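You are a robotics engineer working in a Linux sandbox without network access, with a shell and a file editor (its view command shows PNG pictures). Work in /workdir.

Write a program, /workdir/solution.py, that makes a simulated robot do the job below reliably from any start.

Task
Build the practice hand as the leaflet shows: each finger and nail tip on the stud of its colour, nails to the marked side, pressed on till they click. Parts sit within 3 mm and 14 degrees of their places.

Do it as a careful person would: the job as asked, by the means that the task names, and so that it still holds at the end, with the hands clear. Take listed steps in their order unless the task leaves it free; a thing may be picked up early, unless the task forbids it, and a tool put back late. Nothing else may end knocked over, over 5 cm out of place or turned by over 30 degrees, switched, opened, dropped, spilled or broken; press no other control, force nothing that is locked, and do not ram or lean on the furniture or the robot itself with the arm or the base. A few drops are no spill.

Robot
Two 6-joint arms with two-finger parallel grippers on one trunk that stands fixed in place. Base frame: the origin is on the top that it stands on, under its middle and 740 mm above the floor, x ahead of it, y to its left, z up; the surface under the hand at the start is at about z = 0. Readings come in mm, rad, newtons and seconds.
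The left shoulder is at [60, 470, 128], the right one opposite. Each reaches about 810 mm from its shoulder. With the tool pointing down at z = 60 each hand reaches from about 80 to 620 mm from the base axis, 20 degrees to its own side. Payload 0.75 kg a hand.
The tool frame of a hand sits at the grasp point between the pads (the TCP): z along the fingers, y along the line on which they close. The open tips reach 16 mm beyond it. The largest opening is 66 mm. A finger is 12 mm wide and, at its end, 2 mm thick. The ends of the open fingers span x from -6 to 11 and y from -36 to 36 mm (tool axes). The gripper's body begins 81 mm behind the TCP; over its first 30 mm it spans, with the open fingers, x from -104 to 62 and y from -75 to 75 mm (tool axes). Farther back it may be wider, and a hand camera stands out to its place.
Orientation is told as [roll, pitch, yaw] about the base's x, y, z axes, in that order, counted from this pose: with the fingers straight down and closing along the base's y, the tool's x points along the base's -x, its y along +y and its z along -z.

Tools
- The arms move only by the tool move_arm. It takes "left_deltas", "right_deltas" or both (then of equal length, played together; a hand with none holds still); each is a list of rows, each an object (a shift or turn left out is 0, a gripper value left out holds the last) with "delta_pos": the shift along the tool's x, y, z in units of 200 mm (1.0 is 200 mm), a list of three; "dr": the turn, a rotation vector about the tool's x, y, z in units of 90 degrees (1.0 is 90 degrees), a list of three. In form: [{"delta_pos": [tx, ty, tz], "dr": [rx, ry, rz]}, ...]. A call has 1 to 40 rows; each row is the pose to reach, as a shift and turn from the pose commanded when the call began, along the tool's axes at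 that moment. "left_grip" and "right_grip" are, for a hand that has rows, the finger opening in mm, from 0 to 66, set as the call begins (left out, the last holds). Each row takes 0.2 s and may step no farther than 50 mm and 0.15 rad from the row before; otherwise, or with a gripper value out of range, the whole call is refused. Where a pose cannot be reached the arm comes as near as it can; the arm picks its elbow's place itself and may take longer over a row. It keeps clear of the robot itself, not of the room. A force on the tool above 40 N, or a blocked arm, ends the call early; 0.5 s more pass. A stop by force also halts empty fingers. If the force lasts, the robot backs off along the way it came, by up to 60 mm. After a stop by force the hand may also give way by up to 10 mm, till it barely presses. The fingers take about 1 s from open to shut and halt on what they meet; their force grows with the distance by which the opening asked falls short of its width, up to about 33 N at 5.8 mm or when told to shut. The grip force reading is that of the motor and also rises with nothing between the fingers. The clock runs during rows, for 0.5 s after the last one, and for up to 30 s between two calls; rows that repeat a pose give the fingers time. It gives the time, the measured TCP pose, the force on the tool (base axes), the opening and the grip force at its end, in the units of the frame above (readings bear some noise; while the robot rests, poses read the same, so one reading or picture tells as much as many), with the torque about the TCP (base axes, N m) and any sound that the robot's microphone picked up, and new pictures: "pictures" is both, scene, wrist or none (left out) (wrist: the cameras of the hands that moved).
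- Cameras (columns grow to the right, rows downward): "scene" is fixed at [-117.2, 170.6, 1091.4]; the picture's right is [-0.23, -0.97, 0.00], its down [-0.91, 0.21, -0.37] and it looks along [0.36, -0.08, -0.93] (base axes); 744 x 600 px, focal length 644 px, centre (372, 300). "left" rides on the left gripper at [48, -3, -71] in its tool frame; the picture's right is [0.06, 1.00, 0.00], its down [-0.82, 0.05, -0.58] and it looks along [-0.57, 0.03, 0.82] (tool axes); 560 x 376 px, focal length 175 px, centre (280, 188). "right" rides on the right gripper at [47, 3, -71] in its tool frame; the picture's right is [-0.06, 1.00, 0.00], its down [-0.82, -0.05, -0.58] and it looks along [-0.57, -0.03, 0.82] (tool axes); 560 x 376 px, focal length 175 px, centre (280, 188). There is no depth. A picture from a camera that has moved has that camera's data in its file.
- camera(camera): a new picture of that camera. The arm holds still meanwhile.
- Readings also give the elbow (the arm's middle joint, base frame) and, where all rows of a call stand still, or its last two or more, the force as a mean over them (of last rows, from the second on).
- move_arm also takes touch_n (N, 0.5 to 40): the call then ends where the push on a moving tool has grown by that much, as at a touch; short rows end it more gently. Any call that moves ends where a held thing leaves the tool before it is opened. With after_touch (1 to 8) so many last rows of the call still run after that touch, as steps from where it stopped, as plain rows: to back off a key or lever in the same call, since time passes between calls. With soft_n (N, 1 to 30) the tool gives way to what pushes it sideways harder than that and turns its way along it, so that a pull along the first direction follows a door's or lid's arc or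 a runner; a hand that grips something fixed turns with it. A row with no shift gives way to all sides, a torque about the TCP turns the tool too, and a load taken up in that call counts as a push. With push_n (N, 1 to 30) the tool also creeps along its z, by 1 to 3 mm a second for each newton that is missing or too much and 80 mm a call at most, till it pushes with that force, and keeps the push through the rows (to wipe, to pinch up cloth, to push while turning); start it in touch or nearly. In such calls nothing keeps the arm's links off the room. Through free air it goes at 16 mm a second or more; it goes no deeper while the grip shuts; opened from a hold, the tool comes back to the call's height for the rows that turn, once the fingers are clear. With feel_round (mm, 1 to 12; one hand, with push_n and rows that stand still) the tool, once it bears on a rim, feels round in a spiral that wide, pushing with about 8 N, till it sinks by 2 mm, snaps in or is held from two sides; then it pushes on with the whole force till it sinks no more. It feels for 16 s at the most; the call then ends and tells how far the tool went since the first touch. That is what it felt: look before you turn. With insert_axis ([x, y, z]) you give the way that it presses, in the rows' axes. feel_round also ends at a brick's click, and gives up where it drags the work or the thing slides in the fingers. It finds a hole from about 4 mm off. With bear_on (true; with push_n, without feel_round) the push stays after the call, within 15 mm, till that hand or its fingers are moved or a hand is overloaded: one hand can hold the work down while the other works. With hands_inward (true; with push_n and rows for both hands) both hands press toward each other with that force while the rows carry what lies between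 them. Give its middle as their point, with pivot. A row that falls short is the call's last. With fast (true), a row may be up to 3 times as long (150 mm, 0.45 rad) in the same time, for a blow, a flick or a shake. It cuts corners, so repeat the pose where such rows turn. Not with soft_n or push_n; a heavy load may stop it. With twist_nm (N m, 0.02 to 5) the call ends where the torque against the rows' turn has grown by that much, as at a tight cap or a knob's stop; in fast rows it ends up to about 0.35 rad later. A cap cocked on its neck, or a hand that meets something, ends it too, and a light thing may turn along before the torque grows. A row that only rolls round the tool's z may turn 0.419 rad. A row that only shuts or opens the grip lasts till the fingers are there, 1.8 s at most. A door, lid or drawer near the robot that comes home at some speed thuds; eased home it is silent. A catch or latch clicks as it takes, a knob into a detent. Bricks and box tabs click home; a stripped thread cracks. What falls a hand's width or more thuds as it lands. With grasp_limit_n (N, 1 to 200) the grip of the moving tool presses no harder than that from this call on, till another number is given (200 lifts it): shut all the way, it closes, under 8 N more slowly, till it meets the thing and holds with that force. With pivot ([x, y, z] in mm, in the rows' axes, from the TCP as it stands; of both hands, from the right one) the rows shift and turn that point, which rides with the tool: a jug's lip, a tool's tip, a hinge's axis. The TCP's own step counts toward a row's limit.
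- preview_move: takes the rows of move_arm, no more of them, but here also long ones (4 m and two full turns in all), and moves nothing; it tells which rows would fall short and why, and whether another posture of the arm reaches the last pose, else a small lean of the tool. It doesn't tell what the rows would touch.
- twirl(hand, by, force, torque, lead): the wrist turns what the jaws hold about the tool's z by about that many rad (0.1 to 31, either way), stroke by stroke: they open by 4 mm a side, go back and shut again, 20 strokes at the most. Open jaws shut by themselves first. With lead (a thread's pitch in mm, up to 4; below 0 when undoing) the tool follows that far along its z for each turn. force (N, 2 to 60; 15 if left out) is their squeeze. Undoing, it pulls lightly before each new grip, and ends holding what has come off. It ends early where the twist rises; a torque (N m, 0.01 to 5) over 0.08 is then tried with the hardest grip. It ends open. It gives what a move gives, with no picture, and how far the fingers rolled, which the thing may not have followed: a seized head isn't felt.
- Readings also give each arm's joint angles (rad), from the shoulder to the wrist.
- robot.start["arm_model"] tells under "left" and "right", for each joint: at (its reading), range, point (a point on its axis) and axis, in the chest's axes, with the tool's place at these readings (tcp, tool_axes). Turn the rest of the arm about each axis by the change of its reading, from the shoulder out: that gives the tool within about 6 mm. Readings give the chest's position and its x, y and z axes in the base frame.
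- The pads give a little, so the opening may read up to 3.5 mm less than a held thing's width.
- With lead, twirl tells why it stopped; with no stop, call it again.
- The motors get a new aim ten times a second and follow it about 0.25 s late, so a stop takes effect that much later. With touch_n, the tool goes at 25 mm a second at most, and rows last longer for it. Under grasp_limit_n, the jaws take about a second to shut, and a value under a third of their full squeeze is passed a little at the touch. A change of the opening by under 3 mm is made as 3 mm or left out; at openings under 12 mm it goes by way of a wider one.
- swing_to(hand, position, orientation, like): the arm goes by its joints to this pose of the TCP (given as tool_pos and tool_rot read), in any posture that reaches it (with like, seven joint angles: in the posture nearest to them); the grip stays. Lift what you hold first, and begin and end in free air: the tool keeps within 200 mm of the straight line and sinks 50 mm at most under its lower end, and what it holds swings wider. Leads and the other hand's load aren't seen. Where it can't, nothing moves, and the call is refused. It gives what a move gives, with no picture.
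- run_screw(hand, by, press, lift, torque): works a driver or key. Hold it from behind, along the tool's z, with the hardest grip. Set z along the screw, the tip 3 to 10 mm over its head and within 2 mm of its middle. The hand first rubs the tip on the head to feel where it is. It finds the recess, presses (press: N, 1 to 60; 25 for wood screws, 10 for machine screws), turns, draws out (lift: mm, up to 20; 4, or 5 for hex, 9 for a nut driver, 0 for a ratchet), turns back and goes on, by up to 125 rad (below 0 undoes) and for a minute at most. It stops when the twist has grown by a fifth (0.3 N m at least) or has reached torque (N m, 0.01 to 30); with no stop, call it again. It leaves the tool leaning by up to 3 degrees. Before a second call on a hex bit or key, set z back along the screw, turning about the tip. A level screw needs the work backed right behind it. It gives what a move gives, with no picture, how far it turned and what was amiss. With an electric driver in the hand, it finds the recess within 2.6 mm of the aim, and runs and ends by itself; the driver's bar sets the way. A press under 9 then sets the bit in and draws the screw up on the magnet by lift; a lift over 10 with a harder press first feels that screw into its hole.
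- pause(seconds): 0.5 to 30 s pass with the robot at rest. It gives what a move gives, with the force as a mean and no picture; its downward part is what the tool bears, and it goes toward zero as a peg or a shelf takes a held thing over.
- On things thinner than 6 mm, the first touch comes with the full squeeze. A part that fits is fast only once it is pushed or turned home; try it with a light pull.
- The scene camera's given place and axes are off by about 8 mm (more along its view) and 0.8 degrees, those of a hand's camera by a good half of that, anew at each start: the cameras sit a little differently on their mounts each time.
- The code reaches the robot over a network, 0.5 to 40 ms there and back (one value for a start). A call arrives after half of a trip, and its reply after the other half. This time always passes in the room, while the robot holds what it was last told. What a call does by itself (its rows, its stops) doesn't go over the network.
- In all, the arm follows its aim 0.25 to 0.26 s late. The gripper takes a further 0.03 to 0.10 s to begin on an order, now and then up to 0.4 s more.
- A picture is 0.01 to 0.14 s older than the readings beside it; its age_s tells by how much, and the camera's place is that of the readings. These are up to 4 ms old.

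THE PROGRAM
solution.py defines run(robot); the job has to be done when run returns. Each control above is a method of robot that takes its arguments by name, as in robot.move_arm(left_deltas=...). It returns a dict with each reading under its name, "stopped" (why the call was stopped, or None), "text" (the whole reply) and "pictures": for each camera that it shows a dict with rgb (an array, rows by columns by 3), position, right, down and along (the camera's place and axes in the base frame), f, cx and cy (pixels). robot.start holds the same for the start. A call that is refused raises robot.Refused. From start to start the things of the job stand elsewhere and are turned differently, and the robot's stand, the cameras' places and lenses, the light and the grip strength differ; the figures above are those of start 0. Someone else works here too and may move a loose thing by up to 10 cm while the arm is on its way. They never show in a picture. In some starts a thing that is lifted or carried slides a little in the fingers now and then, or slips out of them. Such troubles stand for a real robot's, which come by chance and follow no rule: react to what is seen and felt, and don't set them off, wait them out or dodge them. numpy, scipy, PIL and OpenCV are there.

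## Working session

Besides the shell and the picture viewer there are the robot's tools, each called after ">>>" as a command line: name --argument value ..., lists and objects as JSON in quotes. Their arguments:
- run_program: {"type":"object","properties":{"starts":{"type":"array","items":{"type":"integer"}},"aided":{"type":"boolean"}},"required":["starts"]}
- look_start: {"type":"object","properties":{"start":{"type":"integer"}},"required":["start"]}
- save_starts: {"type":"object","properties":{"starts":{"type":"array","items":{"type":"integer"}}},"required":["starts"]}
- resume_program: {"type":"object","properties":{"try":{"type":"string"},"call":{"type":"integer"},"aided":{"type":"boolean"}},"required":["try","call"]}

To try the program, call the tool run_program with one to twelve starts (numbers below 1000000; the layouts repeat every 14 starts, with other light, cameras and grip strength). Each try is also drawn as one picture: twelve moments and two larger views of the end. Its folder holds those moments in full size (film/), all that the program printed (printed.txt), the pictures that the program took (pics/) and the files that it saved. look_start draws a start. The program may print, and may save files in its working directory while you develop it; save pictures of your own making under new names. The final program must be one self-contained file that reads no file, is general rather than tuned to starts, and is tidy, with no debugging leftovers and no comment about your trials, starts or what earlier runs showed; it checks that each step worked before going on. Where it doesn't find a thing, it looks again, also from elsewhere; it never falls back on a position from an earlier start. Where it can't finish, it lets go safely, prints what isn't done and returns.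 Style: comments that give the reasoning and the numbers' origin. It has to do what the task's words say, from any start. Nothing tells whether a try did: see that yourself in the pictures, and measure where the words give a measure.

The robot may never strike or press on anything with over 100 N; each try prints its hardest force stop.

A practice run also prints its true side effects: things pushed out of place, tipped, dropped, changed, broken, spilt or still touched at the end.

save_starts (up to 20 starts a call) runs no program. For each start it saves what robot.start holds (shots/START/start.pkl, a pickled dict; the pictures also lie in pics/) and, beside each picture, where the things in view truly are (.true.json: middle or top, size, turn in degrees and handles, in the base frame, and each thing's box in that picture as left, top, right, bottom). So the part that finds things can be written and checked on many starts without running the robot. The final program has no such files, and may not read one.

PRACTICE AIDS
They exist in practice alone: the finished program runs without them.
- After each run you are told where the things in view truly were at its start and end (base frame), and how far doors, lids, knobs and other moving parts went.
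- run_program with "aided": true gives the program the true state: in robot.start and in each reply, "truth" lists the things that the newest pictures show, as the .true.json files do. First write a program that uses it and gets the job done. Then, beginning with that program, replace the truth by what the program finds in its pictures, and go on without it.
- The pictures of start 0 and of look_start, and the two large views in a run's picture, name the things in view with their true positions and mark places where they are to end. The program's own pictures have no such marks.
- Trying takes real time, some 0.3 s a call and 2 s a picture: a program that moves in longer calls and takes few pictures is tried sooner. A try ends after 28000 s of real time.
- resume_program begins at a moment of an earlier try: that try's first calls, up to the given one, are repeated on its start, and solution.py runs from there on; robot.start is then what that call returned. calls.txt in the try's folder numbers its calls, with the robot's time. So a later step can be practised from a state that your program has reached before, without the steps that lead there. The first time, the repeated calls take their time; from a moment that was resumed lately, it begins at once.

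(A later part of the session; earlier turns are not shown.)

View /workdir/v/m0.png

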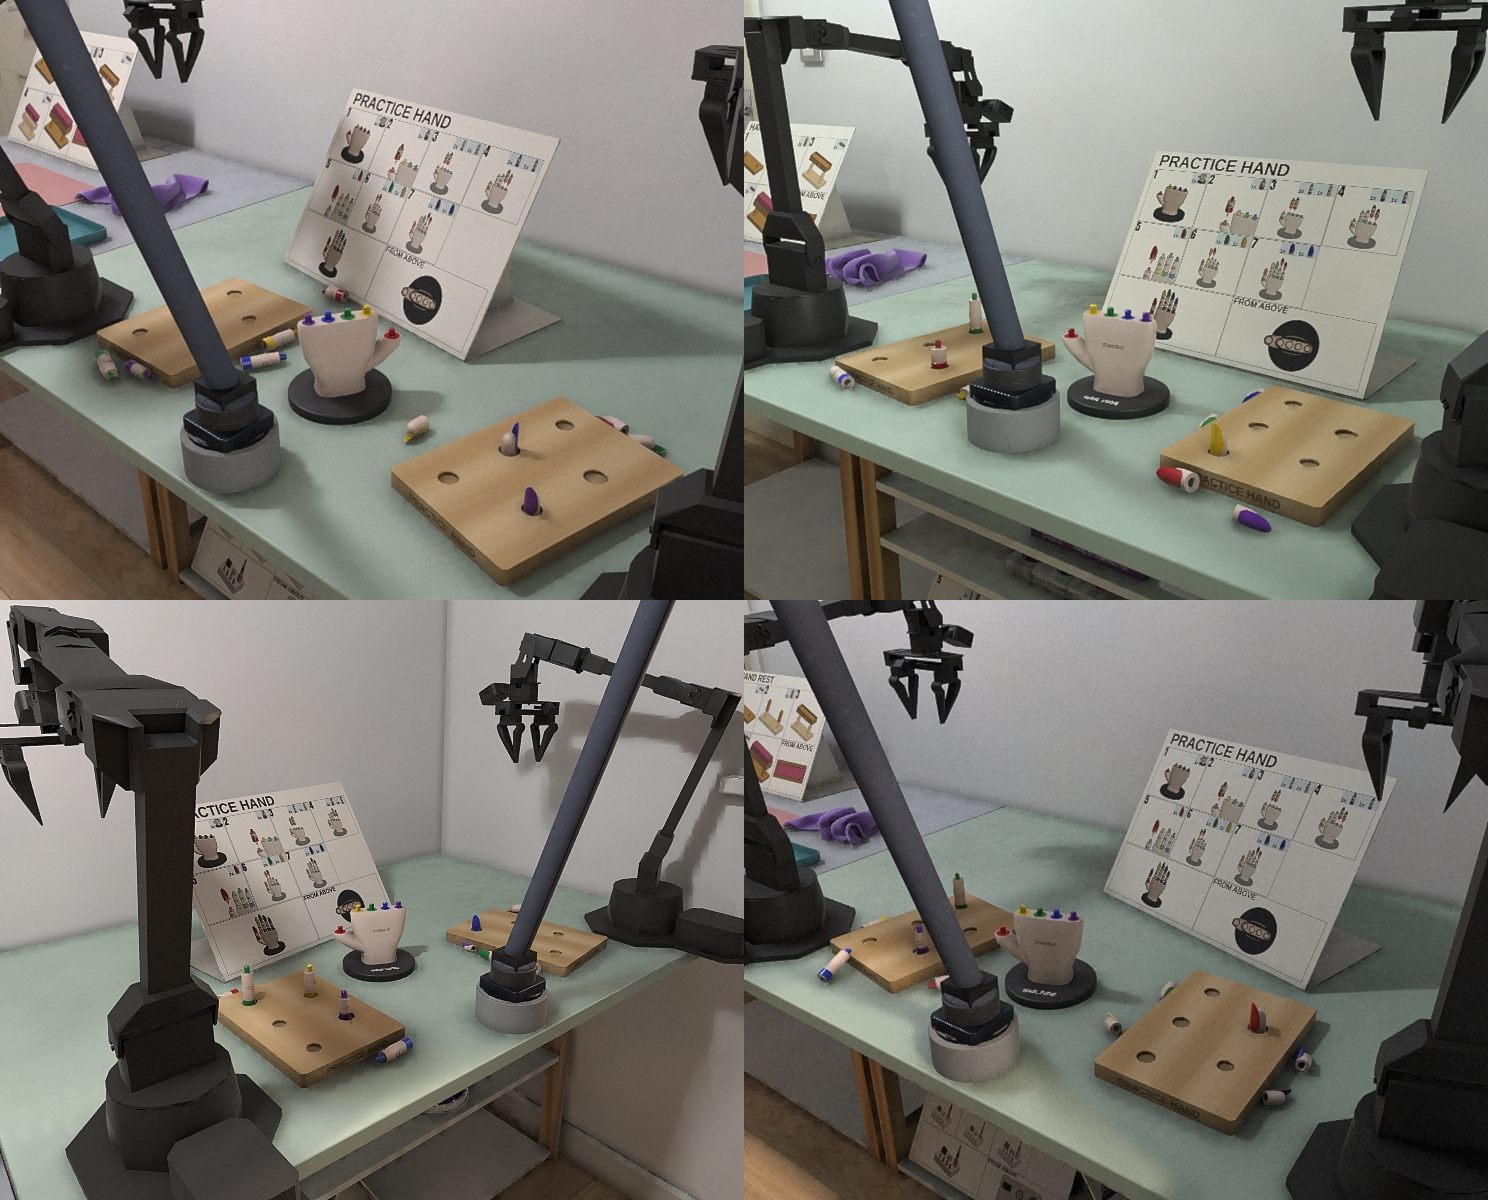

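View /workdir/v/m1.png

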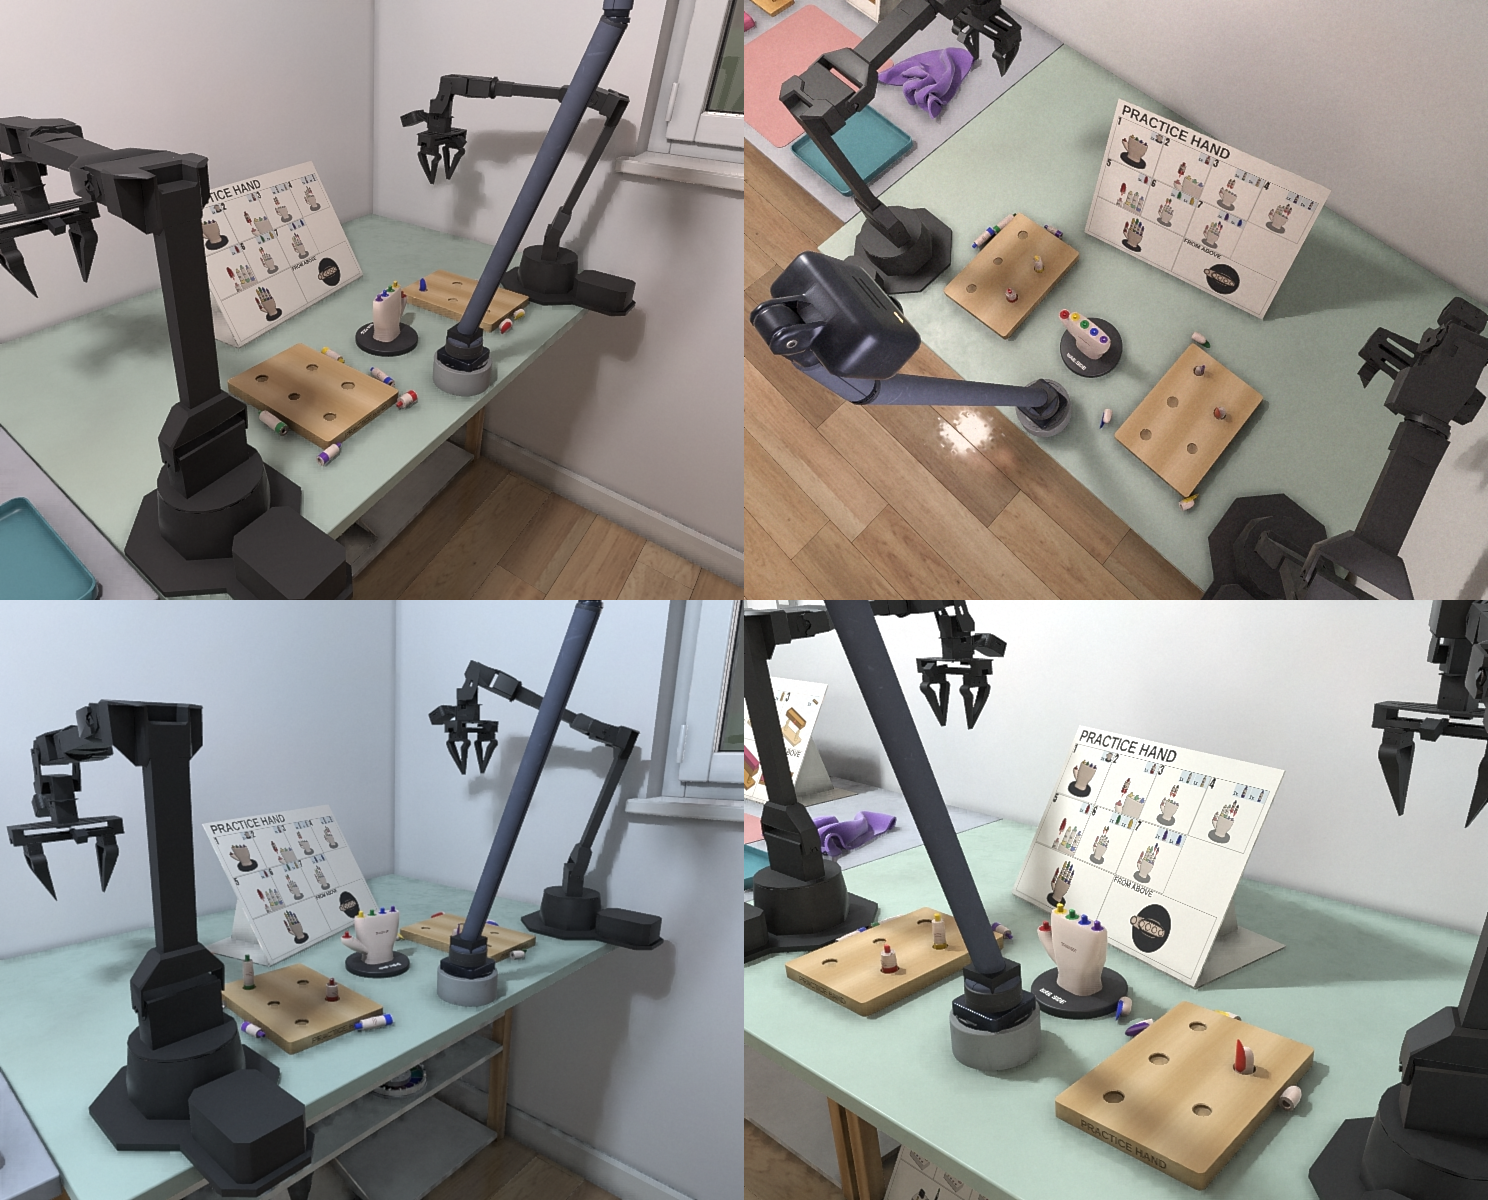

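View /workdir/v/m2.png

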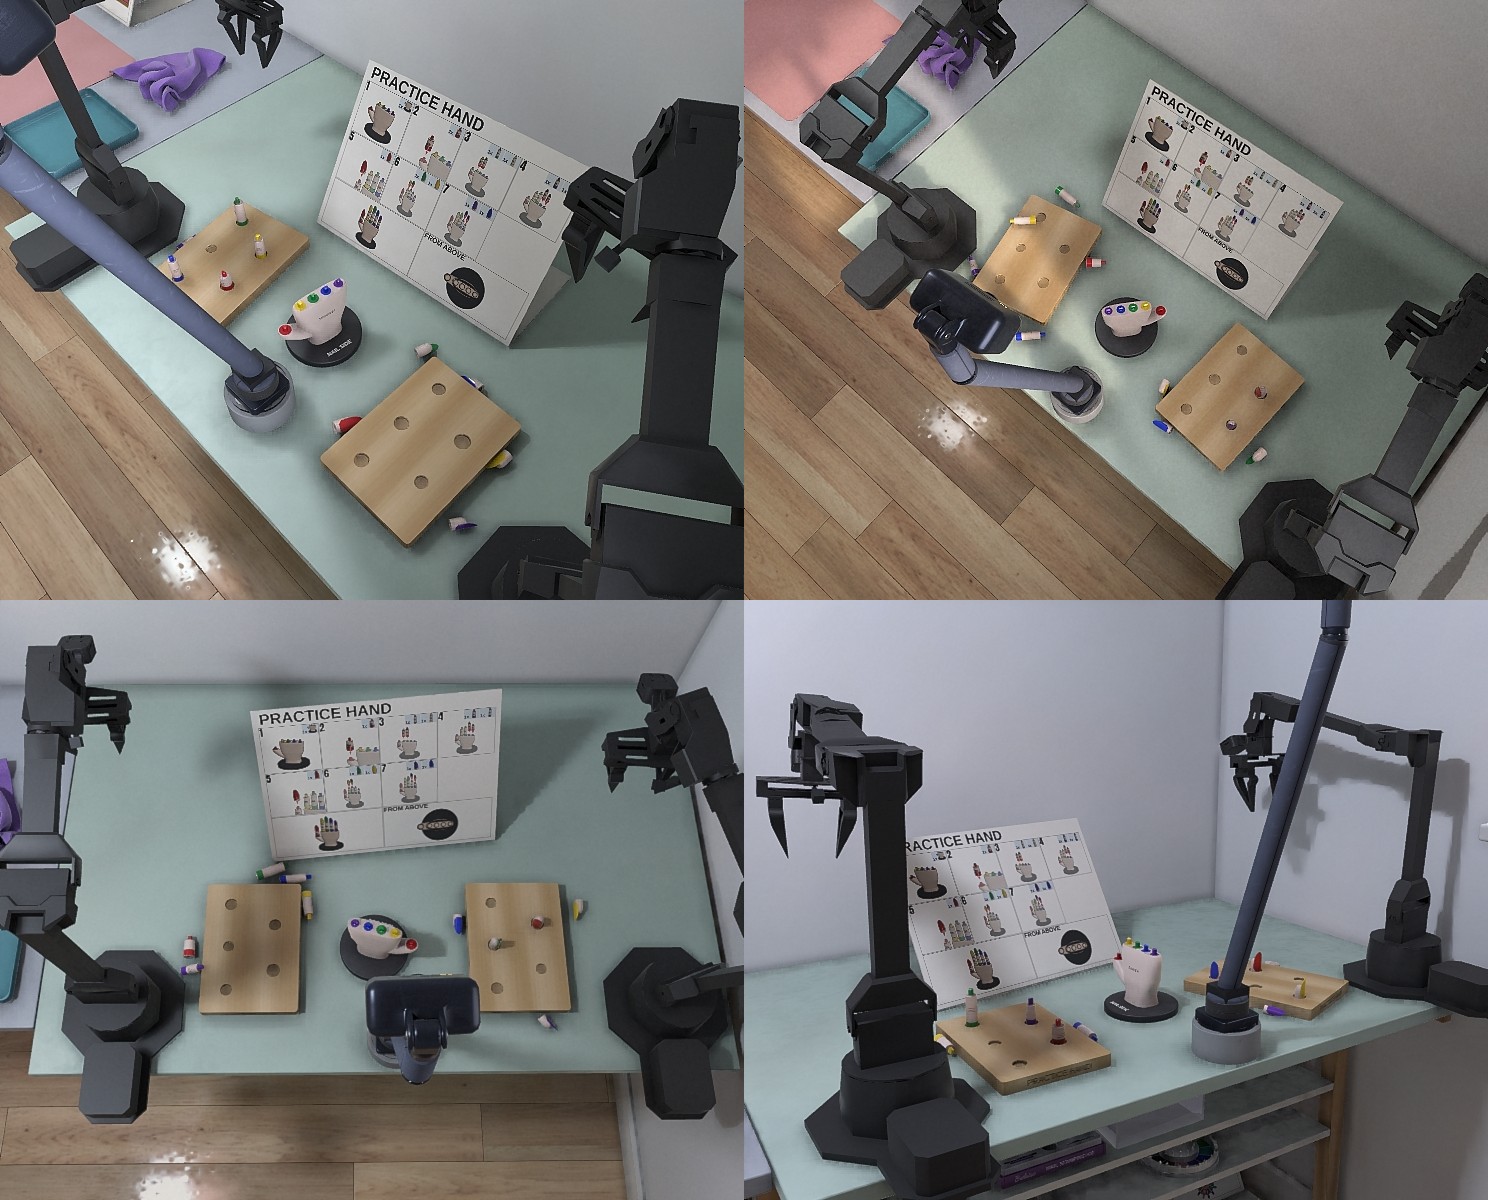

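```bash
cd /workdir; which gcc g++ cc clang tcc rustc; pip list 2>/dev/null | head -50; free -g; df -h /workdir | tail -1
cat > solution.py <<'E'
import numpy as np, pickle
from scipy.spatial.transform import Rotation as Rot
R0=np.diag([-1.,1,-1])
def Rrpy(r): return Rot.from_euler('xyz',r).as_matrix()@R0
def rpy(R): return Rot.from_matrix(R@R0).as_euler('xyz')
def run(robot):
    LOG=[]
    def sw(h,p,r):
        try:
            o=robot.swing_to(hand=h,position=list(map(float,p)),orientation=list(map(float,r)))
        except robot.Refused as e:
            print('refused',p,r,e); return
        print('SW',p,r,'\n',o['text']); return o
    def cam(c):
        o=robot.camera(camera=c); LOG.append(o); return o
    print(robot.start.keys())
    print(robot.start['truth'])
    o=sw('left',[256,11,230],[0,0,-1.57])
    o=cam('left'); print(o['text'], o.keys())
    sw('left',[256,-10,150],[0,0,-1.57]); cam('left')
    sw('left',[256,11,150],[0,0,0]); cam('left')
    sw('left',[256,11,150],[0,0,-3.0]); cam('left');cam('scene')
    sw('left',[256,11,250],[0,0,-1.57])
    sw('left',[273,136,150],[0,0,-1.57]); cam('left')
    sw('left',[273,136,40],[0,0,-1.57]); cam('left')
    sw('left',[273,136,150],[0,0,-1.57])
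    sw('left',[205,213,100],[0,0,-1.57]); cam('left')
    sw('left',[120,213,80],[0,0,-1.57]); cam('left')
    sw('left',[177,349,150],[0,0,0]); 
    sw('left',[177,349,50],[0,0,0]); cam('left')
    sw('right',[332,-281,150],[0,0,1.57]);
    sw('right',[332,-281,40],[0,0,1.57]); cam('right')
    sw('right',[169,-174,150],[0,0,1.57]);
    sw('right',[169,-174,80],[0,0,1.57]); cam('right')
    sw('right',[169,-174,80],[0,0,0]); cam('right');cam('scene')
    pickle.dump(LOG,open('log.pkl','wb'))
E
```

```text
               total        used        free      shared  buff/cache   available
Mem:               3           0           3           0           0           3
Swap:              0           0           0
/dev/vda        252G  1.4G   80G   2% /which: no gcc in (/usr/local/sbin:/usr/local/bin:/usr/sbin:/usr/bin:/sbin:/bin)
which: no g++ in (/usr/local/sbin:/usr/local/bin:/usr/sbin:/usr/bin:/sbin:/bin)
which: no cc in (/usr/local/sbin:/usr/local/bin:/usr/sbin:/usr/bin:/sbin:/bin)
which: no clang in (/usr/local/sbin:/usr/local/bin:/usr/sbin:/usr/bin:/sbin:/bin)
which: no tcc in (/usr/local/sbin:/usr/local/bin:/usr/sbin:/usr/bin:/sbin:/bin)
which: no rustc in (/usr/local/sbin:/usr/local/bin:/usr/sbin:/usr/bin:/sbin:/bin)
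```

>>> run_program --starts '[0]' --aided true

```text
start 0: the program ran to its end; ended at 26 s after 31 calls; force stops 0; side effects: none; picture: runs/002_start0/film.png
truly, at the start (base frame, mm): practice hand stand middle [256.0, 11.0, 57.0], turned 96.0 degrees; practice thumb middle [120.0, 213.0, 35.0], turned -90.0 degrees; nail tip middle [332.0, -281.0, 8.0], turned -178.0 degrees; yellow banded finger middle [205.0, 213.0, 42.0], turned -55.0 degrees; nail tip middle [189.0, -315.0, 7.0], turned -89.0 degrees; green banded finger middle [165.0, 293.0, 47.0], turned 127.0 degrees; nail tip middle [169.0, -174.0, 35.0], turned -32.0 degrees; blue banded finger middle [177.0, 349.0, 8.0], turned 95.0 degrees; nail tip middle [0.0, -118.0, 8.0], turned -64.0 degrees; purple banded finger middle [273.0, 136.0, 7.0], turned 68.0 degrees; nail tip middle [32.0, -254.0, 6.0], turned -166.0 degrees; practice hand parts board middle [168.0, -213.0, 10.0], turned -92.0 degrees; practice hand parts board middle [165.0, 253.0, 10.0], turned -90.0 degrees; practice hand leaflet middle [471.0, -75.0, 133.0], turned -95.0 degrees; towel middle [420.0, 779.0, 20.0], its own corners [[342.0, 677.0, 22.0], [396.0, 792.0, 2.0], [340.0, 905.0, 8.0], [535.0, 748.0, 3.0]], 36% lying open
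truly, at the end (base frame, mm): practice hand stand middle [258.0, 10.0, 57.0], turned 98.0 degrees; practice thumb middle [120.0, 213.0, 35.0], turned -90.0 degrees; nail tip middle [332.0, -281.0, 8.0], turned -178.0 degrees; yellow banded finger middle [205.0, 213.0, 42.0], turned -55.0 degrees; nail tip middle [189.0, -315.0, 7.0], turned -89.0 degrees; green banded finger middle [165.0, 293.0, 47.0], turned 127.0 degrees; nail tip middle [169.0, -174.0, 35.0], turned -32.0 degrees; blue banded finger middle [177.0, 349.0, 8.0], turned 95.0 degrees; nail tip middle [0.0, -118.0, 8.0], turned -64.0 degrees; purple banded finger middle [273.0, 136.0, 7.0], turned 68.0 degrees; nail tip middle [32.0, -254.0, 6.0], turned -166.0 degrees; practice hand parts board middle [168.0, -213.0, 10.0], turned -92.0 degrees; practice hand parts board middle [165.0, 253.0, 10.0], turned -90.0 degrees; practice hand leaflet middle [471.0, -75.0, 133.0], turned -95.0 degrees; tray middle [170.0, 767.0, 11.0], turned -90.0 degrees

right_tool_rot: [0.005, 0.004, 1.559]
right_force: [1.2, 0.4, 1.1]
right_moment: [0.02, 0.03, -0.07]
right_grip_width: 65.9
right_gripper_force: 0.2
right_joint angles: [0.604, 0.112, 0.0, 2.105, -0.002, 0.932, -0.953]
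right_elbow: [136.0, -418.0, 420.1]
chest position: [0.1, -0.0, 128.0]
chest axes: [[1.0, 0.0, 0.0], [0.0, 1.0, 0.0], [0.0, 0.0, 1.0]]
SW [169, -174, 150] [0, 0, 1.57] 
 time: 23.4
left_tool_pos: [175.4, 348.7, 49.4]
left_tool_rot: [0.004, 0.004, -0.008]
left_force: [-1.3, -0.6, 1.6]
left_moment: [-0.02, 0.04, -0.03]
left_grip_width: 65.9
left_gripper_force: 0.2
left_joint angles: [0.81, -0.443, 0.0, 2.639, 0.002, 0.951, 0.801]
left_elbow: [8.9, 524.0, 425.1]
right_tool_pos: [168.4, -178.8, 138.4]
right_tool_rot: [0.011, 0.035, 1.571]
right_force: [0.4, -0.6, -2.8]
right_moment: [0.06, 0.0, 0.11]
right_grip_width: 65.9
right_gripper_force: 0.1
right_joint angles: [1.215, -0.086, 0.0, 1.976, -0.002, 1.288, -0.354]
right_elbow: [72.0, -438.8, 432.1]
chest position: [0.1, -0.0, 128.0]
chest axes: [[1.0, 0.0, 0.0], [0.0, 1.0, 0.0], [0.0, 0.0, 1.0]]
SW [169, -174, 80] [0, 0, 1.57] 
 time: 24.4
left_tool_pos: [175.3, 348.9, 49.3]
left_tool_rot: [0.004, 0.004, -0.008]
left_force: [0.4, 0.3, 1.9]
left_moment: [0.03, 0.08, -0.03]
left_grip_width: 65.9
left_gripper_force: 0.1
left_joint angles: [0.81, -0.442, 0.0, 2.639, 0.0, 0.951, 0.801]
left_elbow: [8.9, 524.0, 425.1]
right_tool_pos: [169.8, -175.3, 79.6]
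right_tool_rot: [0.002, 0.007, 1.567]
right_force: [0.8, 2.1, 1.7]
right_moment: [-0.02, -0.01, 0.03]
right_grip_width: 65.9
right_gripper_force: 0.1
right_joint angles: [1.216, -0.012, 0.0, 2.103, -0.002, 1.058, -0.353]
right_elbow: [79.0, -417.1, 428.8]
chest position: [0.1, -0.0, 128.0]
chest axes: [[1.0, 0.0, 0.0], [0.0, 1.0, 0.0], [0.0, 0.0, 1.0]]
SW [169, -174, 80] [0, 0, 0] 
 time: 26.3
left_tool_pos: [175.2, 349.0, 49.1]
left_tool_rot: [0.005, 0.005, -0.007]
left_force: [-0.4, 0.0, 0.8]
left_moment: [0.0, 0.03, -0.03]
left_grip_width: 65.9
left_gripper_force: 0.1
left_joint angles: [0.81, -0.442, 0.0, 2.641, 0.0, 0.951, 0.801]
left_elbow: [8.9, 524.0, 425.1]
right_tool_pos: [169.3, -174.8, 78.2]
right_tool_rot: [-0.005, 0.002, 0.005]
right_force: [0.7, 1.9, 1.7]
right_moment: [-0.09, 0.02, 0.07]
right_grip_width: 65.9
right_gripper_force: 0.1
right_joint angles: [1.216, -0.01, 0.0, 2.107, 0.0, 1.049, 1.21]
right_elbow: [79.9, -416.9, 429.2]
chest position: [0.1, -0.0, 128.0]
chest axes: [[1.0, 0.0, 0.0], [0.0, 1.0, 0.0], [0.0, 0.0, 1.0]]
```

```bash
cd /workdir; cat > mont.py <<'E'
import sys
from PIL import Image, ImageDraw
def mont(files,out,cols=2,crop=None,scale=1,labels=None):
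    ims=[]
    for i,f in enumerate(files):
        im=Image.open(f).convert('RGB') if isinstance(f,str) else Image.fromarray(f)
        if crop: im=im.crop(crop)
        if scale!=1: im=im.resize((int(im.width*scale),int(im.height*scale)),Image.BICUBIC)
        ImageDraw.Draw(im).text((3,3),labels[i] if labels else (f.split('/')[-1] if isinstance(f,str) else str(i)),fill=(255,255,0))
        ims.append(im)
    w=max(i.width for i in ims);h=max(i.height for i in ims)
    rows=(len(ims)+cols-1)//cols
    W=Image.new('RGB',(w*cols,h*rows))
    for i,im in enumerate(ims): W.paste(im,((i%cols)*w,(i//cols)*h))
    W.save(out)
E
python3 -c "
from mont import *
d='runs/002_start0/pics/'
mont([d+x+'.png' for x in ['002_left','004_left','007_left','009_left','013_left','015_left']],'v/a.png',2,scale=1.3)
mont([d+x+'.png' for x in ['019_left','021_left','025_left','028_right','032_right','034_right']],'v/b.png',3,crop=(190,30,370,230),scale=3)
"
```

```text
(no output)
```

View /workdir/v/a.png

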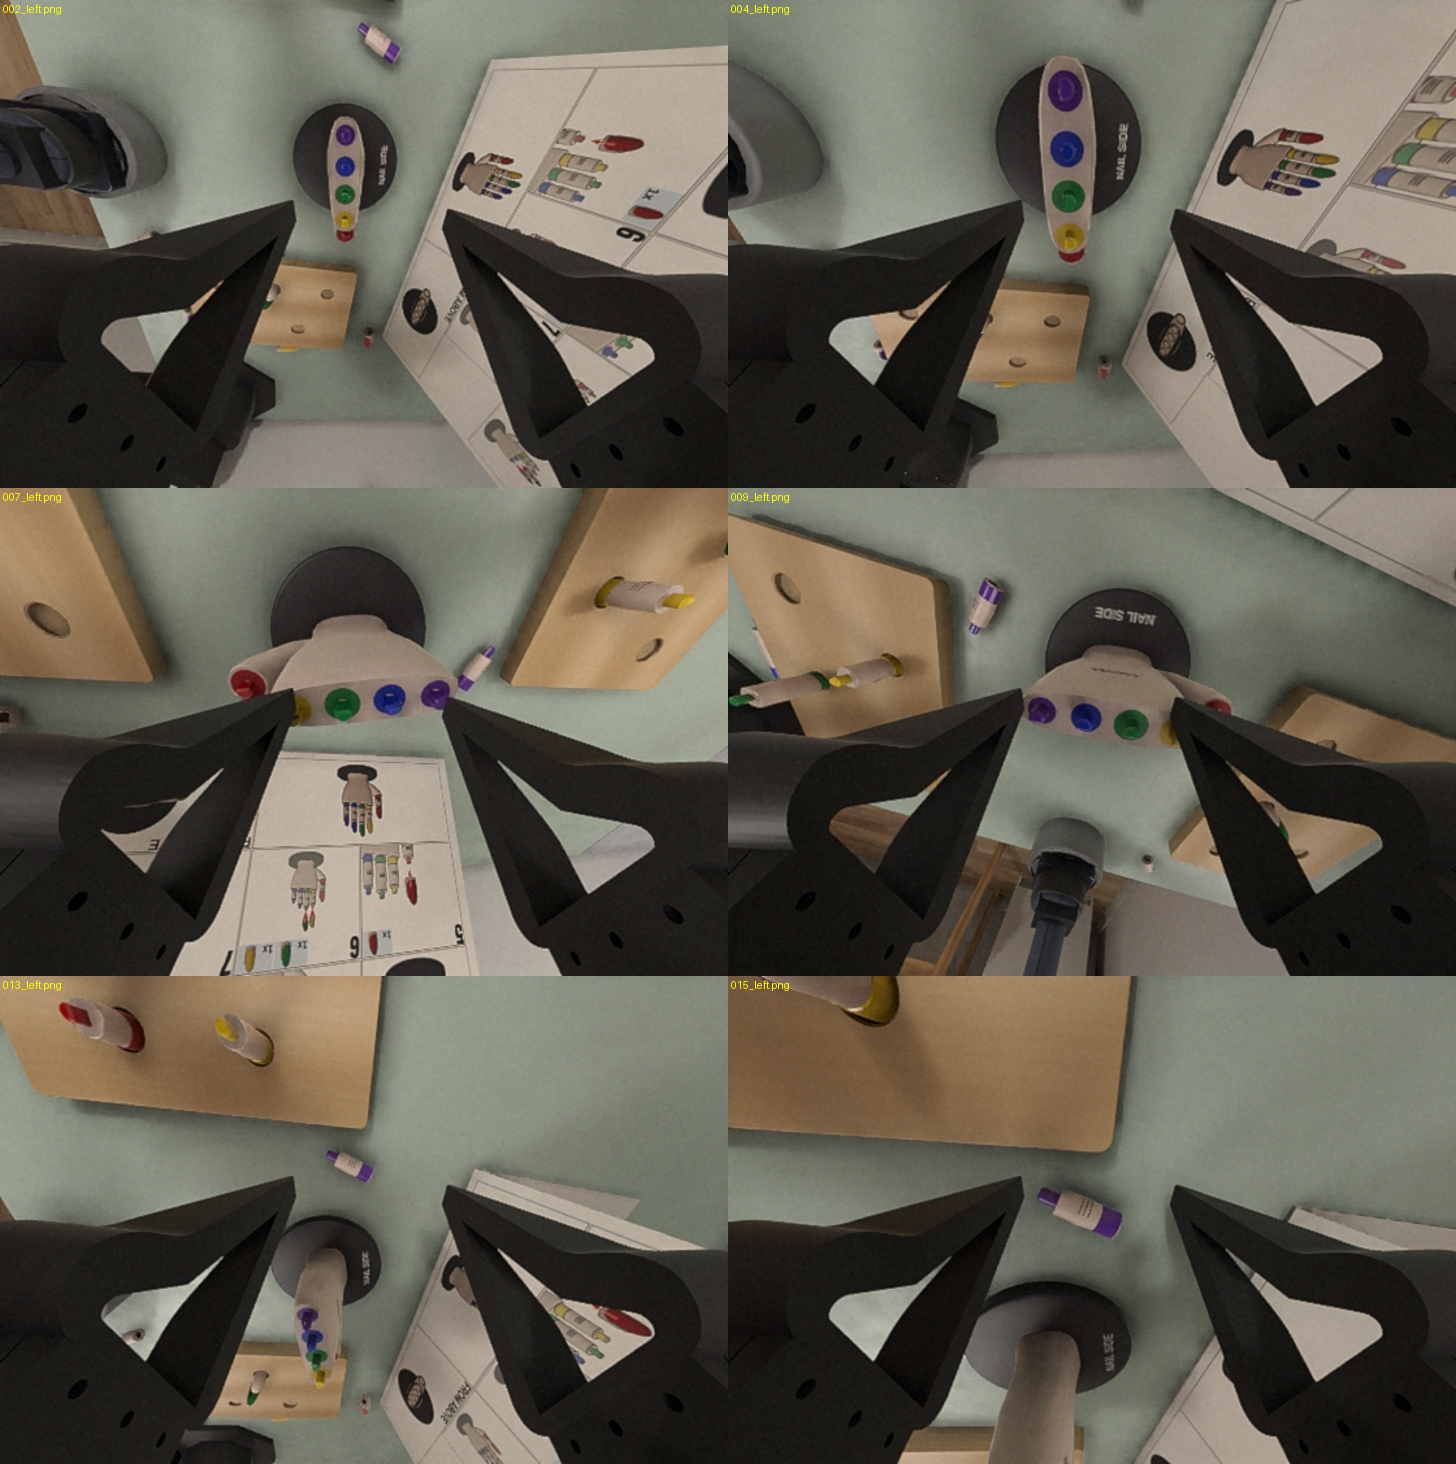

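View /workdir/v/b.png

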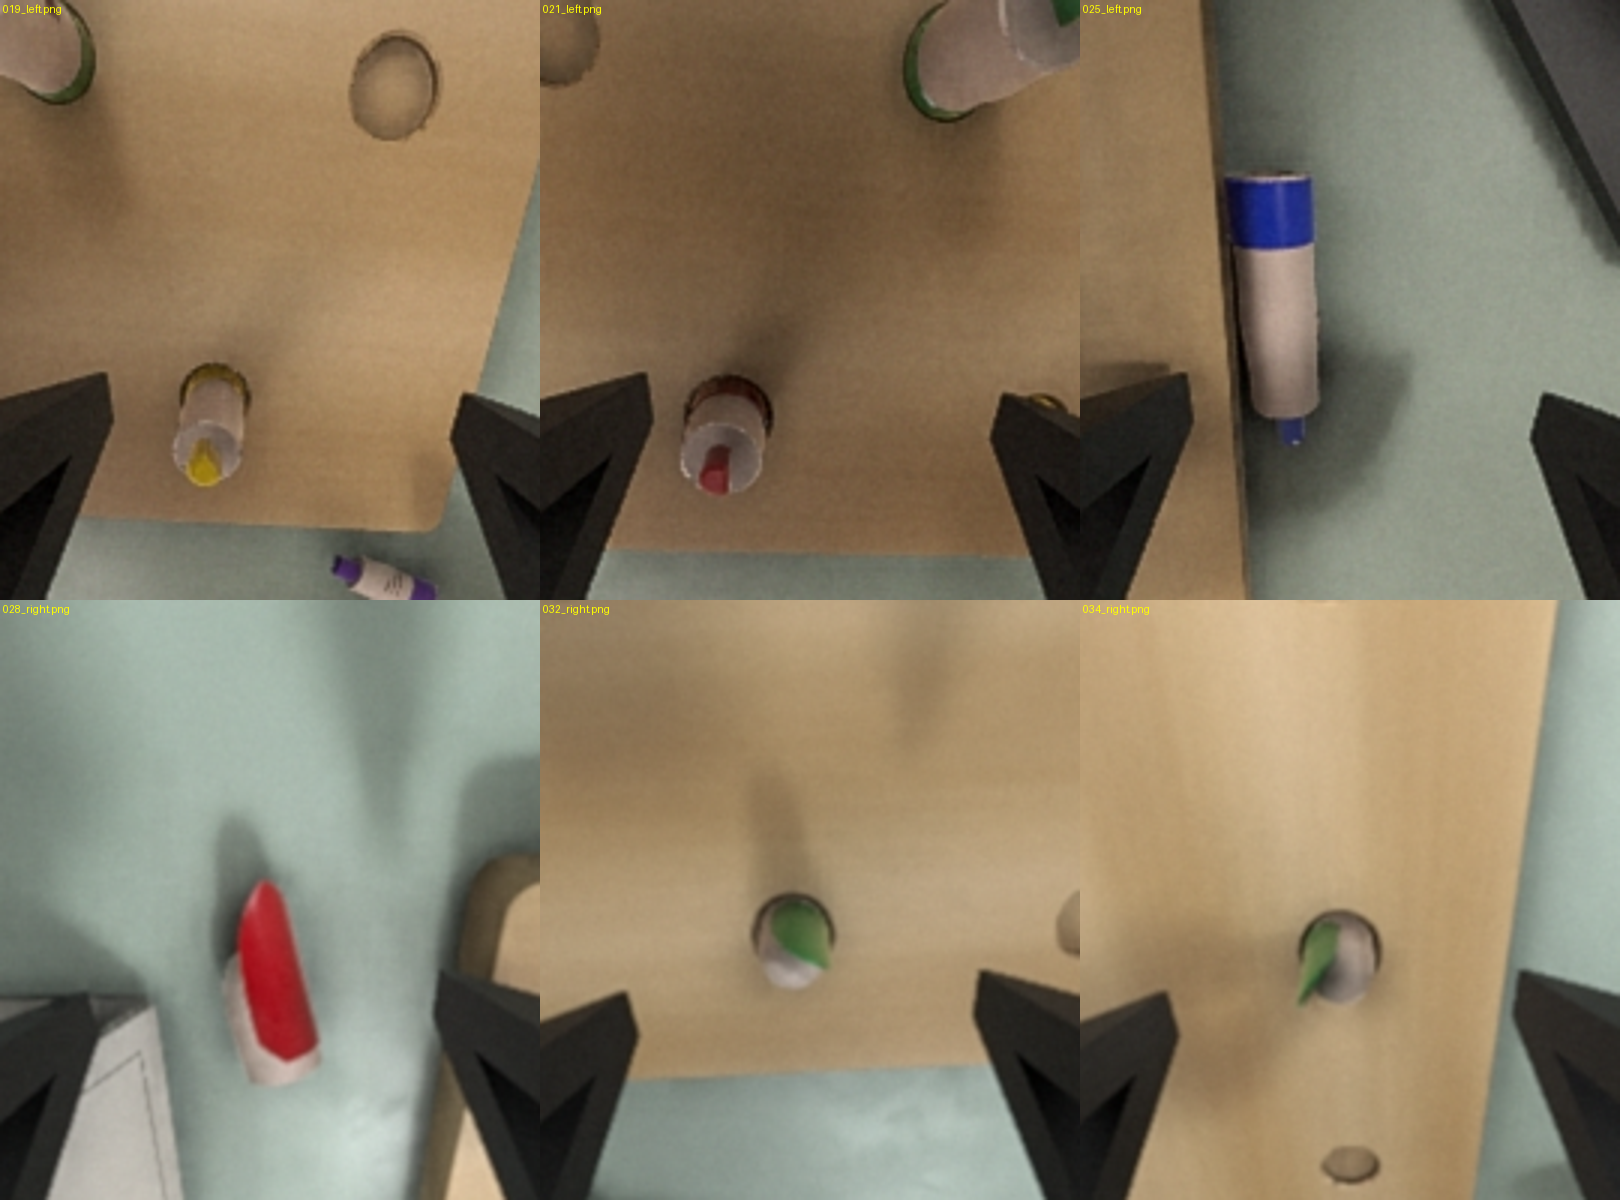

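```bash
cd /workdir; mkdir -p exp; cat > exp/base.py <<'E'
import numpy as np, pickle
from scipy.spatial.transform import Rotation as Rot
R0=np.diag([-1.,1,-1])
def Rrpy(r): return Rot.from_euler('xyz',r).as_matrix()@R0
def rpy(R): return Rot.from_matrix(R@R0).as_euler('xyz')
def rv(v): return Rot.from_rotvec(v).as_matrix()
def lg(R): return Rot.from_matrix(R).as_rotvec()
def tool(yaw,lean=0,side=0):
    # yaw deg; lean>0: camera side goes down (body toward tool +x)
    return Rrpy([0,0,np.radians(yaw)])@rv([0,-np.radians(lean),0])@rv([np.radians(side),0,0])
np.set_printoptions(precision=2,suppress=True,linewidth=200)
class B:
    def __init__(s,robot):
        s.r=robot; s.o=robot.start; s.cmd={}; s.LOG=[]
        for h in('left','right'): s.cmd[h]=s.pose(h)
    def pose(s,h): return np.array(s.o[h+'_tool_pos']),Rrpy(s.o[h+'_tool_rot'])
    def swing(s,h,p,R,**k):
        try: s.o=s.r.swing_to(hand=h,position=list(map(float,p)),orientation=list(map(float,rpy(R))),**k)
        except s.r.Refused as e:
            print('refused',p,e); return False
        s.cmd[h]=(np.array(p,float),R); return True
    def rows(s,h,p,R,step=30,hold=0):
        p0,Rc=s.cmd[h]; d=Rc.T@(np.array(p)-p0); w=lg(Rc.T@R)
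        n=int(max(1,np.ceil(np.linalg.norm(d)/step),np.ceil(np.linalg.norm(w)/0.14)))
        f=[(i+1)/n for i in range(n)]+[1]*hold
        return [dict(delta_pos=list(map(float,d*t/200)),dr=list(map(float,w*t/(np.pi/2)))) for t in f]
    def move(s,h,p=None,R=None,step=30,hold=0,grip=None,**k):
        if p is None: p=s.cmd[h][0]
        if R is None: R=s.cmd[h][1]
        k[h+'_deltas']=s.rows(h,p,R,step,hold)
        if grip is not None: k[h+'_grip']=grip
        s.o=s.r.move_arm(**k); s.cmd[h]=(np.array(p,float),R)
        if s.o['stopped']: print('STOP',s.o['stopped'])
        return s.o
    def settle(s,h,p,R,n=4,tol=0.7,gain=0.8):
        for i in range(n):
            q,Q=s.pose(h); e=np.array(p)-q; w=lg(R@Q.T)
            if np.linalg.norm(e)<tol and np.linalg.norm(w)<0.01: break
            s.move(h,s.cmd[h][0]+gain*e,rv(gain*w)@s.cmd[h][1])
    def cam(s,c,tag=None):
        o=s.r.camera(camera=c); o['tag']=tag; s.LOG.append(o); return o
    def extra(s):
        return ' | '.join(l for l in s.o['text'].split('\n') if not l.startswith(('left_','right_','chest','time')))
    def save(s): pickle.dump(s.LOG,open('log.pkl','wb'))
E
cat > exp/e2.py <<'E'
def run(robot):
    b=B(robot); h='left'
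    P=np.array([200,60,260.]);R=tool(-90)
    b.swing(h,P,R)
    def rep(t):
        q,Q=b.pose(h); print(t,'cmd',b.cmd[h][0]-P,'got',q-P,'rot',np.degrees(lg(Q@R.T)),'F',b.o[h+'_force'],'t',b.o['time'])
    rep('sw')
    for i in range(3): b.o=robot.pause(seconds=1); rep('pause')
    b.o=robot.pause(seconds=10); rep('pause10')
    for ax in (2,0,1):
        for v in [2,4,6,8,12,16,14,12,10,8,4,0]:
            e=np.zeros(3);e[ax]=v
            b.move(h,P+e); rep('ax%d'%ax)
    print(b.o['text'])
    print(robot.preview_move(left_deltas=b.rows(h,[100,400,10],R,step=200))['text'])
    rng=np.random.default_rng(0)
    for h,C in (('left',np.array([165,253,20.])),('right',np.array([168,-213,20.]))):
        b.swing(h,[200,C[1],250],tool(0))
        for i in range(22):
            yaw=rng.uniform(-170,170)+(-60 if h=='left' else 60); lean=rng.uniform(-40,15); side=rng.uniform(-15,15)
            R=tool(yaw,lean,side)
            view=R@np.array([-.35,0,.94])
            campos=C+np.r_[rng.uniform(-25,25,2),0]-view*rng.uniform(230,270)
            p=campos-R@np.array([48,0,-71.])
            p[2]=max(p[2],170)
            if b.swing(h,p,R):
                b.cam(h)
                if i%4==0:
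                    b.move(h,p+[10,10,10],R@rv([.05,.05,.1])); b.move(h,p,R); b.cam(h)
                    b.move(h,p-[10,10,10],R@rv([-.05,-.05,-.1])); b.move(h,p,R); b.cam(h)
        b.swing(h,[300,C[1]*1.7,320],tool(0))
    b.save()
E
cat exp/base.py exp/e2.py > solution.py
```

```text
(no output)
```

>>> run_program --starts '[0]' --aided true

```text
start 0: the program ran to its end; ended at 183 s after 206 calls; force stops 0; side effects: none; picture: runs/003_start0/film.png
truly, at the start (base frame, mm): practice hand stand middle [256.0, 11.0, 57.0], turned 96.0 degrees; practice thumb middle [120.0, 213.0, 35.0], turned -90.0 degrees; nail tip middle [332.0, -281.0, 8.0], turned -178.0 degrees; yellow banded finger middle [205.0, 213.0, 42.0], turned -55.0 degrees; nail tip middle [189.0, -315.0, 7.0], turned -89.0 degrees; green banded finger middle [165.0, 293.0, 47.0], turned 127.0 degrees; nail tip middle [169.0, -174.0, 35.0], turned -32.0 degrees; blue banded finger middle [177.0, 349.0, 8.0], turned 95.0 degrees; nail tip middle [0.0, -118.0, 8.0], turned -64.0 degrees; purple banded finger middle [273.0, 136.0, 7.0], turned 68.0 degrees; nail tip middle [32.0, -254.0, 6.0], turned -166.0 degrees; practice hand parts board middle [168.0, -213.0, 10.0], turned -92.0 degrees; practice hand parts board middle [165.0, 253.0, 10.0], turned -90.0 degrees; practice hand leaflet middle [471.0, -75.0, 133.0], turned -95.0 degrees; towel middle [420.0, 779.0, 20.0], its own corners [[342.0, 677.0, 22.0], [396.0, 792.0, 2.0], [340.0, 905.0, 8.0], [535.0, 748.0, 3.0]], 36% lying open
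truly, at the end (base frame, mm): practice hand stand middle [256.0, 11.0, 57.0], turned 96.0 degrees; practice thumb middle [120.0, 213.0, 35.0], turned -90.0 degrees; nail tip middle [332.0, -281.0, 8.0], turned -178.0 degrees; yellow banded finger middle [205.0, 213.0, 42.0], turned -55.0 degrees; nail tip middle [189.0, -315.0, 7.0], turned -89.0 degrees; green banded finger middle [165.0, 293.0, 47.0], turned 127.0 degrees; nail tip middle [169.0, -174.0, 35.0], turned -32.0 degrees; blue banded finger middle [177.0, 349.0, 8.0], turned 95.0 degrees; nail tip middle [0.0, -118.0, 8.0], turned -64.0 degrees; purple banded finger middle [273.0, 136.0, 7.0], turned 68.0 degrees; nail tip middle [32.0, -254.0, 6.0], turned -166.0 degrees; practice hand parts board middle [168.0, -213.0, 10.0], turned -92.0 degrees; practice hand parts board middle [165.0, 253.0, 10.0], turned -90.0 degrees; practice hand leaflet middle [471.0, -75.0, 133.0], turned -95.0 degrees
.4] t 31.1
ax0 cmd [12.  0.  0.] got [13.4  0.3 -8.5] rot [ 1.32  0.57 -0.12] F [-0.3, 0.3, -0.3] t 31.8
ax0 cmd [10.  0.  0.] got [13.4  0.1 -8.4] rot [1.32 0.57 0.11] F [0.9, -0.5, -0.5] t 32.5
ax0 cmd [8. 0. 0.] got [11.5 -0.7 -8.8] rot [ 1.32  0.57 -0.01] F [2.9, -4.3, 3.5] t 33.3
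ax0 cmd [4. 0. 0.] got [  7.5  -1.8 -11.5] rot [ 1.6   0.69 -0.  ] F [1.7, -5.6, 2.5] t 34.0
ax0 cmd [0. 0. 0.] got [  3.6  -2.9 -12.3] rot [ 1.72  0.69 -0.  ] F [2.2, -5.2, 4.1] t 34.7
ax1 cmd [0. 2. 0.] got [  2.8  -1.  -13.1] rot [1.89 0.8  0.  ] F [2.2, -5.8, 2.8] t 35.5
ax1 cmd [0. 4. 0.] got [  2.1   0.8 -12.9] rot [ 1.78  0.69 -0.  ] F [1.8, -6.6, 2.4] t 36.2
ax1 cmd [0. 6. 0.] got [  1.4   3.2 -13.2] rot [1.89 0.8  0.  ] F [2.1, -6.6, 2.5] t 36.9
ax1 cmd [0. 8. 0.] got [  0.8   5.2 -13.5] rot [1.89 0.8  0.  ] F [2.6, -6.9, 3.2] t 37.6
ax1 cmd [ 0. 12.  0.] got [ -0.6   8.5 -13.3] rot [ 1.78  0.69 -0.  ] F [3.1, -6.0, 3.0] t 38.4
ax1 cmd [ 0. 16.  0.] got [ -1.6  12.3 -13.1] rot [ 1.78  0.69 -0.12] F [1.5, -6.4, 2.5] t 39.1
ax1 cmd [ 0. 14.  0.] got [ -1.6  12.7 -13.2] rot [ 1.89  0.8  -0.11] F [-0.5, -0.8, -0.8] t 39.8
ax1 cmd [ 0. 12.  0.] got [ -1.4  12.1 -10.1] rot [ 1.61  0.69 -0.12] F [-2.0, 4.4, -2.9] t 40.6
ax1 cmd [ 0. 10.  0.] got [-0.9 11.3 -7.9] rot [ 1.26  0.57 -0.12] F [-1.1, 6.4, -2.9] t 41.3
ax1 cmd [0. 8. 0.] got [-0.2  9.6 -7.9] rot [ 1.26  0.57 -0.12] F [-1.7, 6.7, -3.7] t 42.0
ax1 cmd [0. 4. 0.] got [ 0.8  6.1 -8. ] rot [ 1.26  0.57 -0.12] F [-1.3, 5.6, -3.3] t 42.8
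ax1 cmd [0. 0. 0.] got [ 2.4  2.6 -8. ] rot [ 1.26  0.57 -0.01] F [-0.7, 6.2, -3.2] t 43.5
time: 43.5
left_tool_pos: [202.4, 62.6, 252.0]
left_tool_rot: [-0.01, 0.022, -1.571]
left_force: [-0.7, 6.2, -3.2]
left_moment: [-0.03, -0.05, -0.05]
left_grip_width: 65.9
left_gripper_force: 0.1
left_joint angles: [1.234, 0.284, 0.0, 1.112, 0.002, 1.772, -0.337]
left_elbow: [106.8, 336.8, 399.1]
right_tool_pos: [298.5, -354.3, 339.2]
right_tool_rot: [-0.007, 0.018, 0.0]
right_force: [-0.3, -0.9, -0.4]
right_moment: [0.0, -0.01, -0.02]
right_grip_width: 65.9
right_gripper_force: 0.0
right_joint angles: [0.45, -0.236, 0.0, 1.447, 0.002, 1.95, 0.45]
right_elbow: [49.0, -475.0, 434.0]
left joints allow a turn about the tool's z of: [2.618, -3.316]
chest position: [0.1, -0.0, 128.0]
chest axes: [[1.0, 0.0, 0.0], [0.0, 1.0, 0.0], [0.0, 0.0, 1.0]]
left hand would fall short: row 3 (row 3: the arm would meet the robot's body; short by 74.0 mm and 0.0 rad; no clear posture reaches the last pose from here)
```

```bash
cd /workdir; head -22 runs/003_start0/printed.txt | cut -c1-130; grep -c . runs/003_start0/printed.txt; grep refused runs/003_start0/printed.txt; ls runs/003_start0/pics | grep -c png
```

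```text
sw cmd [0. 0. 0.] got [ 0.6  1.7 -8.4] rot [1.32 0.52 0.51] F [-1.8, 4.9, -3.6] t 2.2
pause cmd [0. 0. 0.] got [ 0.6  1.5 -8.1] rot [1.32 0.52 0.4 ] F [-2.5, 5.6, -3.5] t 3.7
pause cmd [0. 0. 0.] got [ 0.6  1.4 -8. ] rot [1.32 0.52 0.4 ] F [-2.3, 5.5, -2.7] t 5.2
pause cmd [0. 0. 0.] got [ 0.6  1.2 -7.9] rot [1.32 0.52 0.28] F [-2.0, 5.3, -2.8] t 6.8
pause10 cmd [0. 0. 0.] got [ 0.6  0.5 -7.5] rot [1.2  0.52 0.34] F [-0.3, 3.5, -1.2] t 17.3
ax2 cmd [0. 0. 2.] got [ 0.4  1.  -6.7] rot [1.32 0.52 0.28] F [-1.4, 6.0, -3.2] t 18.0
ax2 cmd [0. 0. 4.] got [ 0.5  1.  -4. ] rot [1.32 0.52 0.28] F [-2.2, 5.6, -3.4] t 18.7
ax2 cmd [0. 0. 6.] got [ 0.3  1.  -1.7] rot [1.32 0.52 0.28] F [-2.8, 6.4, -3.8] t 19.5
ax2 cmd [0. 0. 8.] got [ 0.6  0.5 -0.7] rot [1.32 0.52 0.28] F [-3.0, 6.3, -2.8] t 20.2
ax2 cmd [ 0.  0. 12.] got [0.8 0.4 4. ] rot [1.32 0.52 0.28] F [-2.3, 6.3, -3.9] t 20.9
ax2 cmd [ 0.  0. 16.] got [ 0.9 -0.2  8. ] rot [1.32 0.52 0.28] F [-2.1, 6.3, -3.2] t 21.6
ax2 cmd [ 0.  0. 14.] got [ 1.3 -1.2  8.2] rot [0.97 0.4  0.28] F [0.5, -0.2, 1.1] t 22.4
ax2 cmd [ 0.  0. 12.] got [ 1.5 -1.9  4.4] rot [1.09 0.52 0.34] F [-0.5, -3.0, 2.3] t 23.1
ax2 cmd [ 0.  0. 10.] got [ 1.6 -1.9  1.4] rot [1.2  0.52 0.22] F [1.8, -4.4, 1.6] t 23.8
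ax2 cmd [0. 0. 8.] got [ 1.5 -2.4 -1. ] rot [1.32 0.52 0.22] F [1.6, -4.7, 2.3] t 24.6
ax2 cmd [0. 0. 4.] got [ 1.4 -2.1 -8.5] rot [1.77 0.69 0.23] F [2.5, -6.9, 3.7] t 25.3
ax2 cmd [0. 0. 0.] got [  2.1  -3.3 -12.6] rot [1.72 0.69 0.23] F [2.3, -5.8, 3.4] t 26.0
ax0 cmd [2. 0. 0.] got [  1.8  -2.9 -13.8] rot [1.83 0.69 0.11] F [1.7, -3.1, 0.0] t 26.7
ax0 cmd [4. 0. 0.] got [  2.7  -2.6 -13.7] rot [ 1.78  0.74 -0.06] F [0.9, -2.0, -0.7] t 27.4
ax0 cmd [6. 0. 0.] got [  4.2  -1.6 -13.8] rot [ 1.78  0.74 -0.06] F [-0.4, 0.1, -1.2] t 28.2
ax0 cmd [8. 0. 0.] got [  5.7  -1.3 -13.7] rot [ 1.78  0.74 -0.06] F [-0.3, -0.7, -0.9] t 28.9
ax0 cmd [12.  0.  0.] got [  9.9   0.2 -10.5] rot [ 1.6   0.69 -0.  ] F [-1.9, 4.0, -3.1] t 29.6
62
71
```

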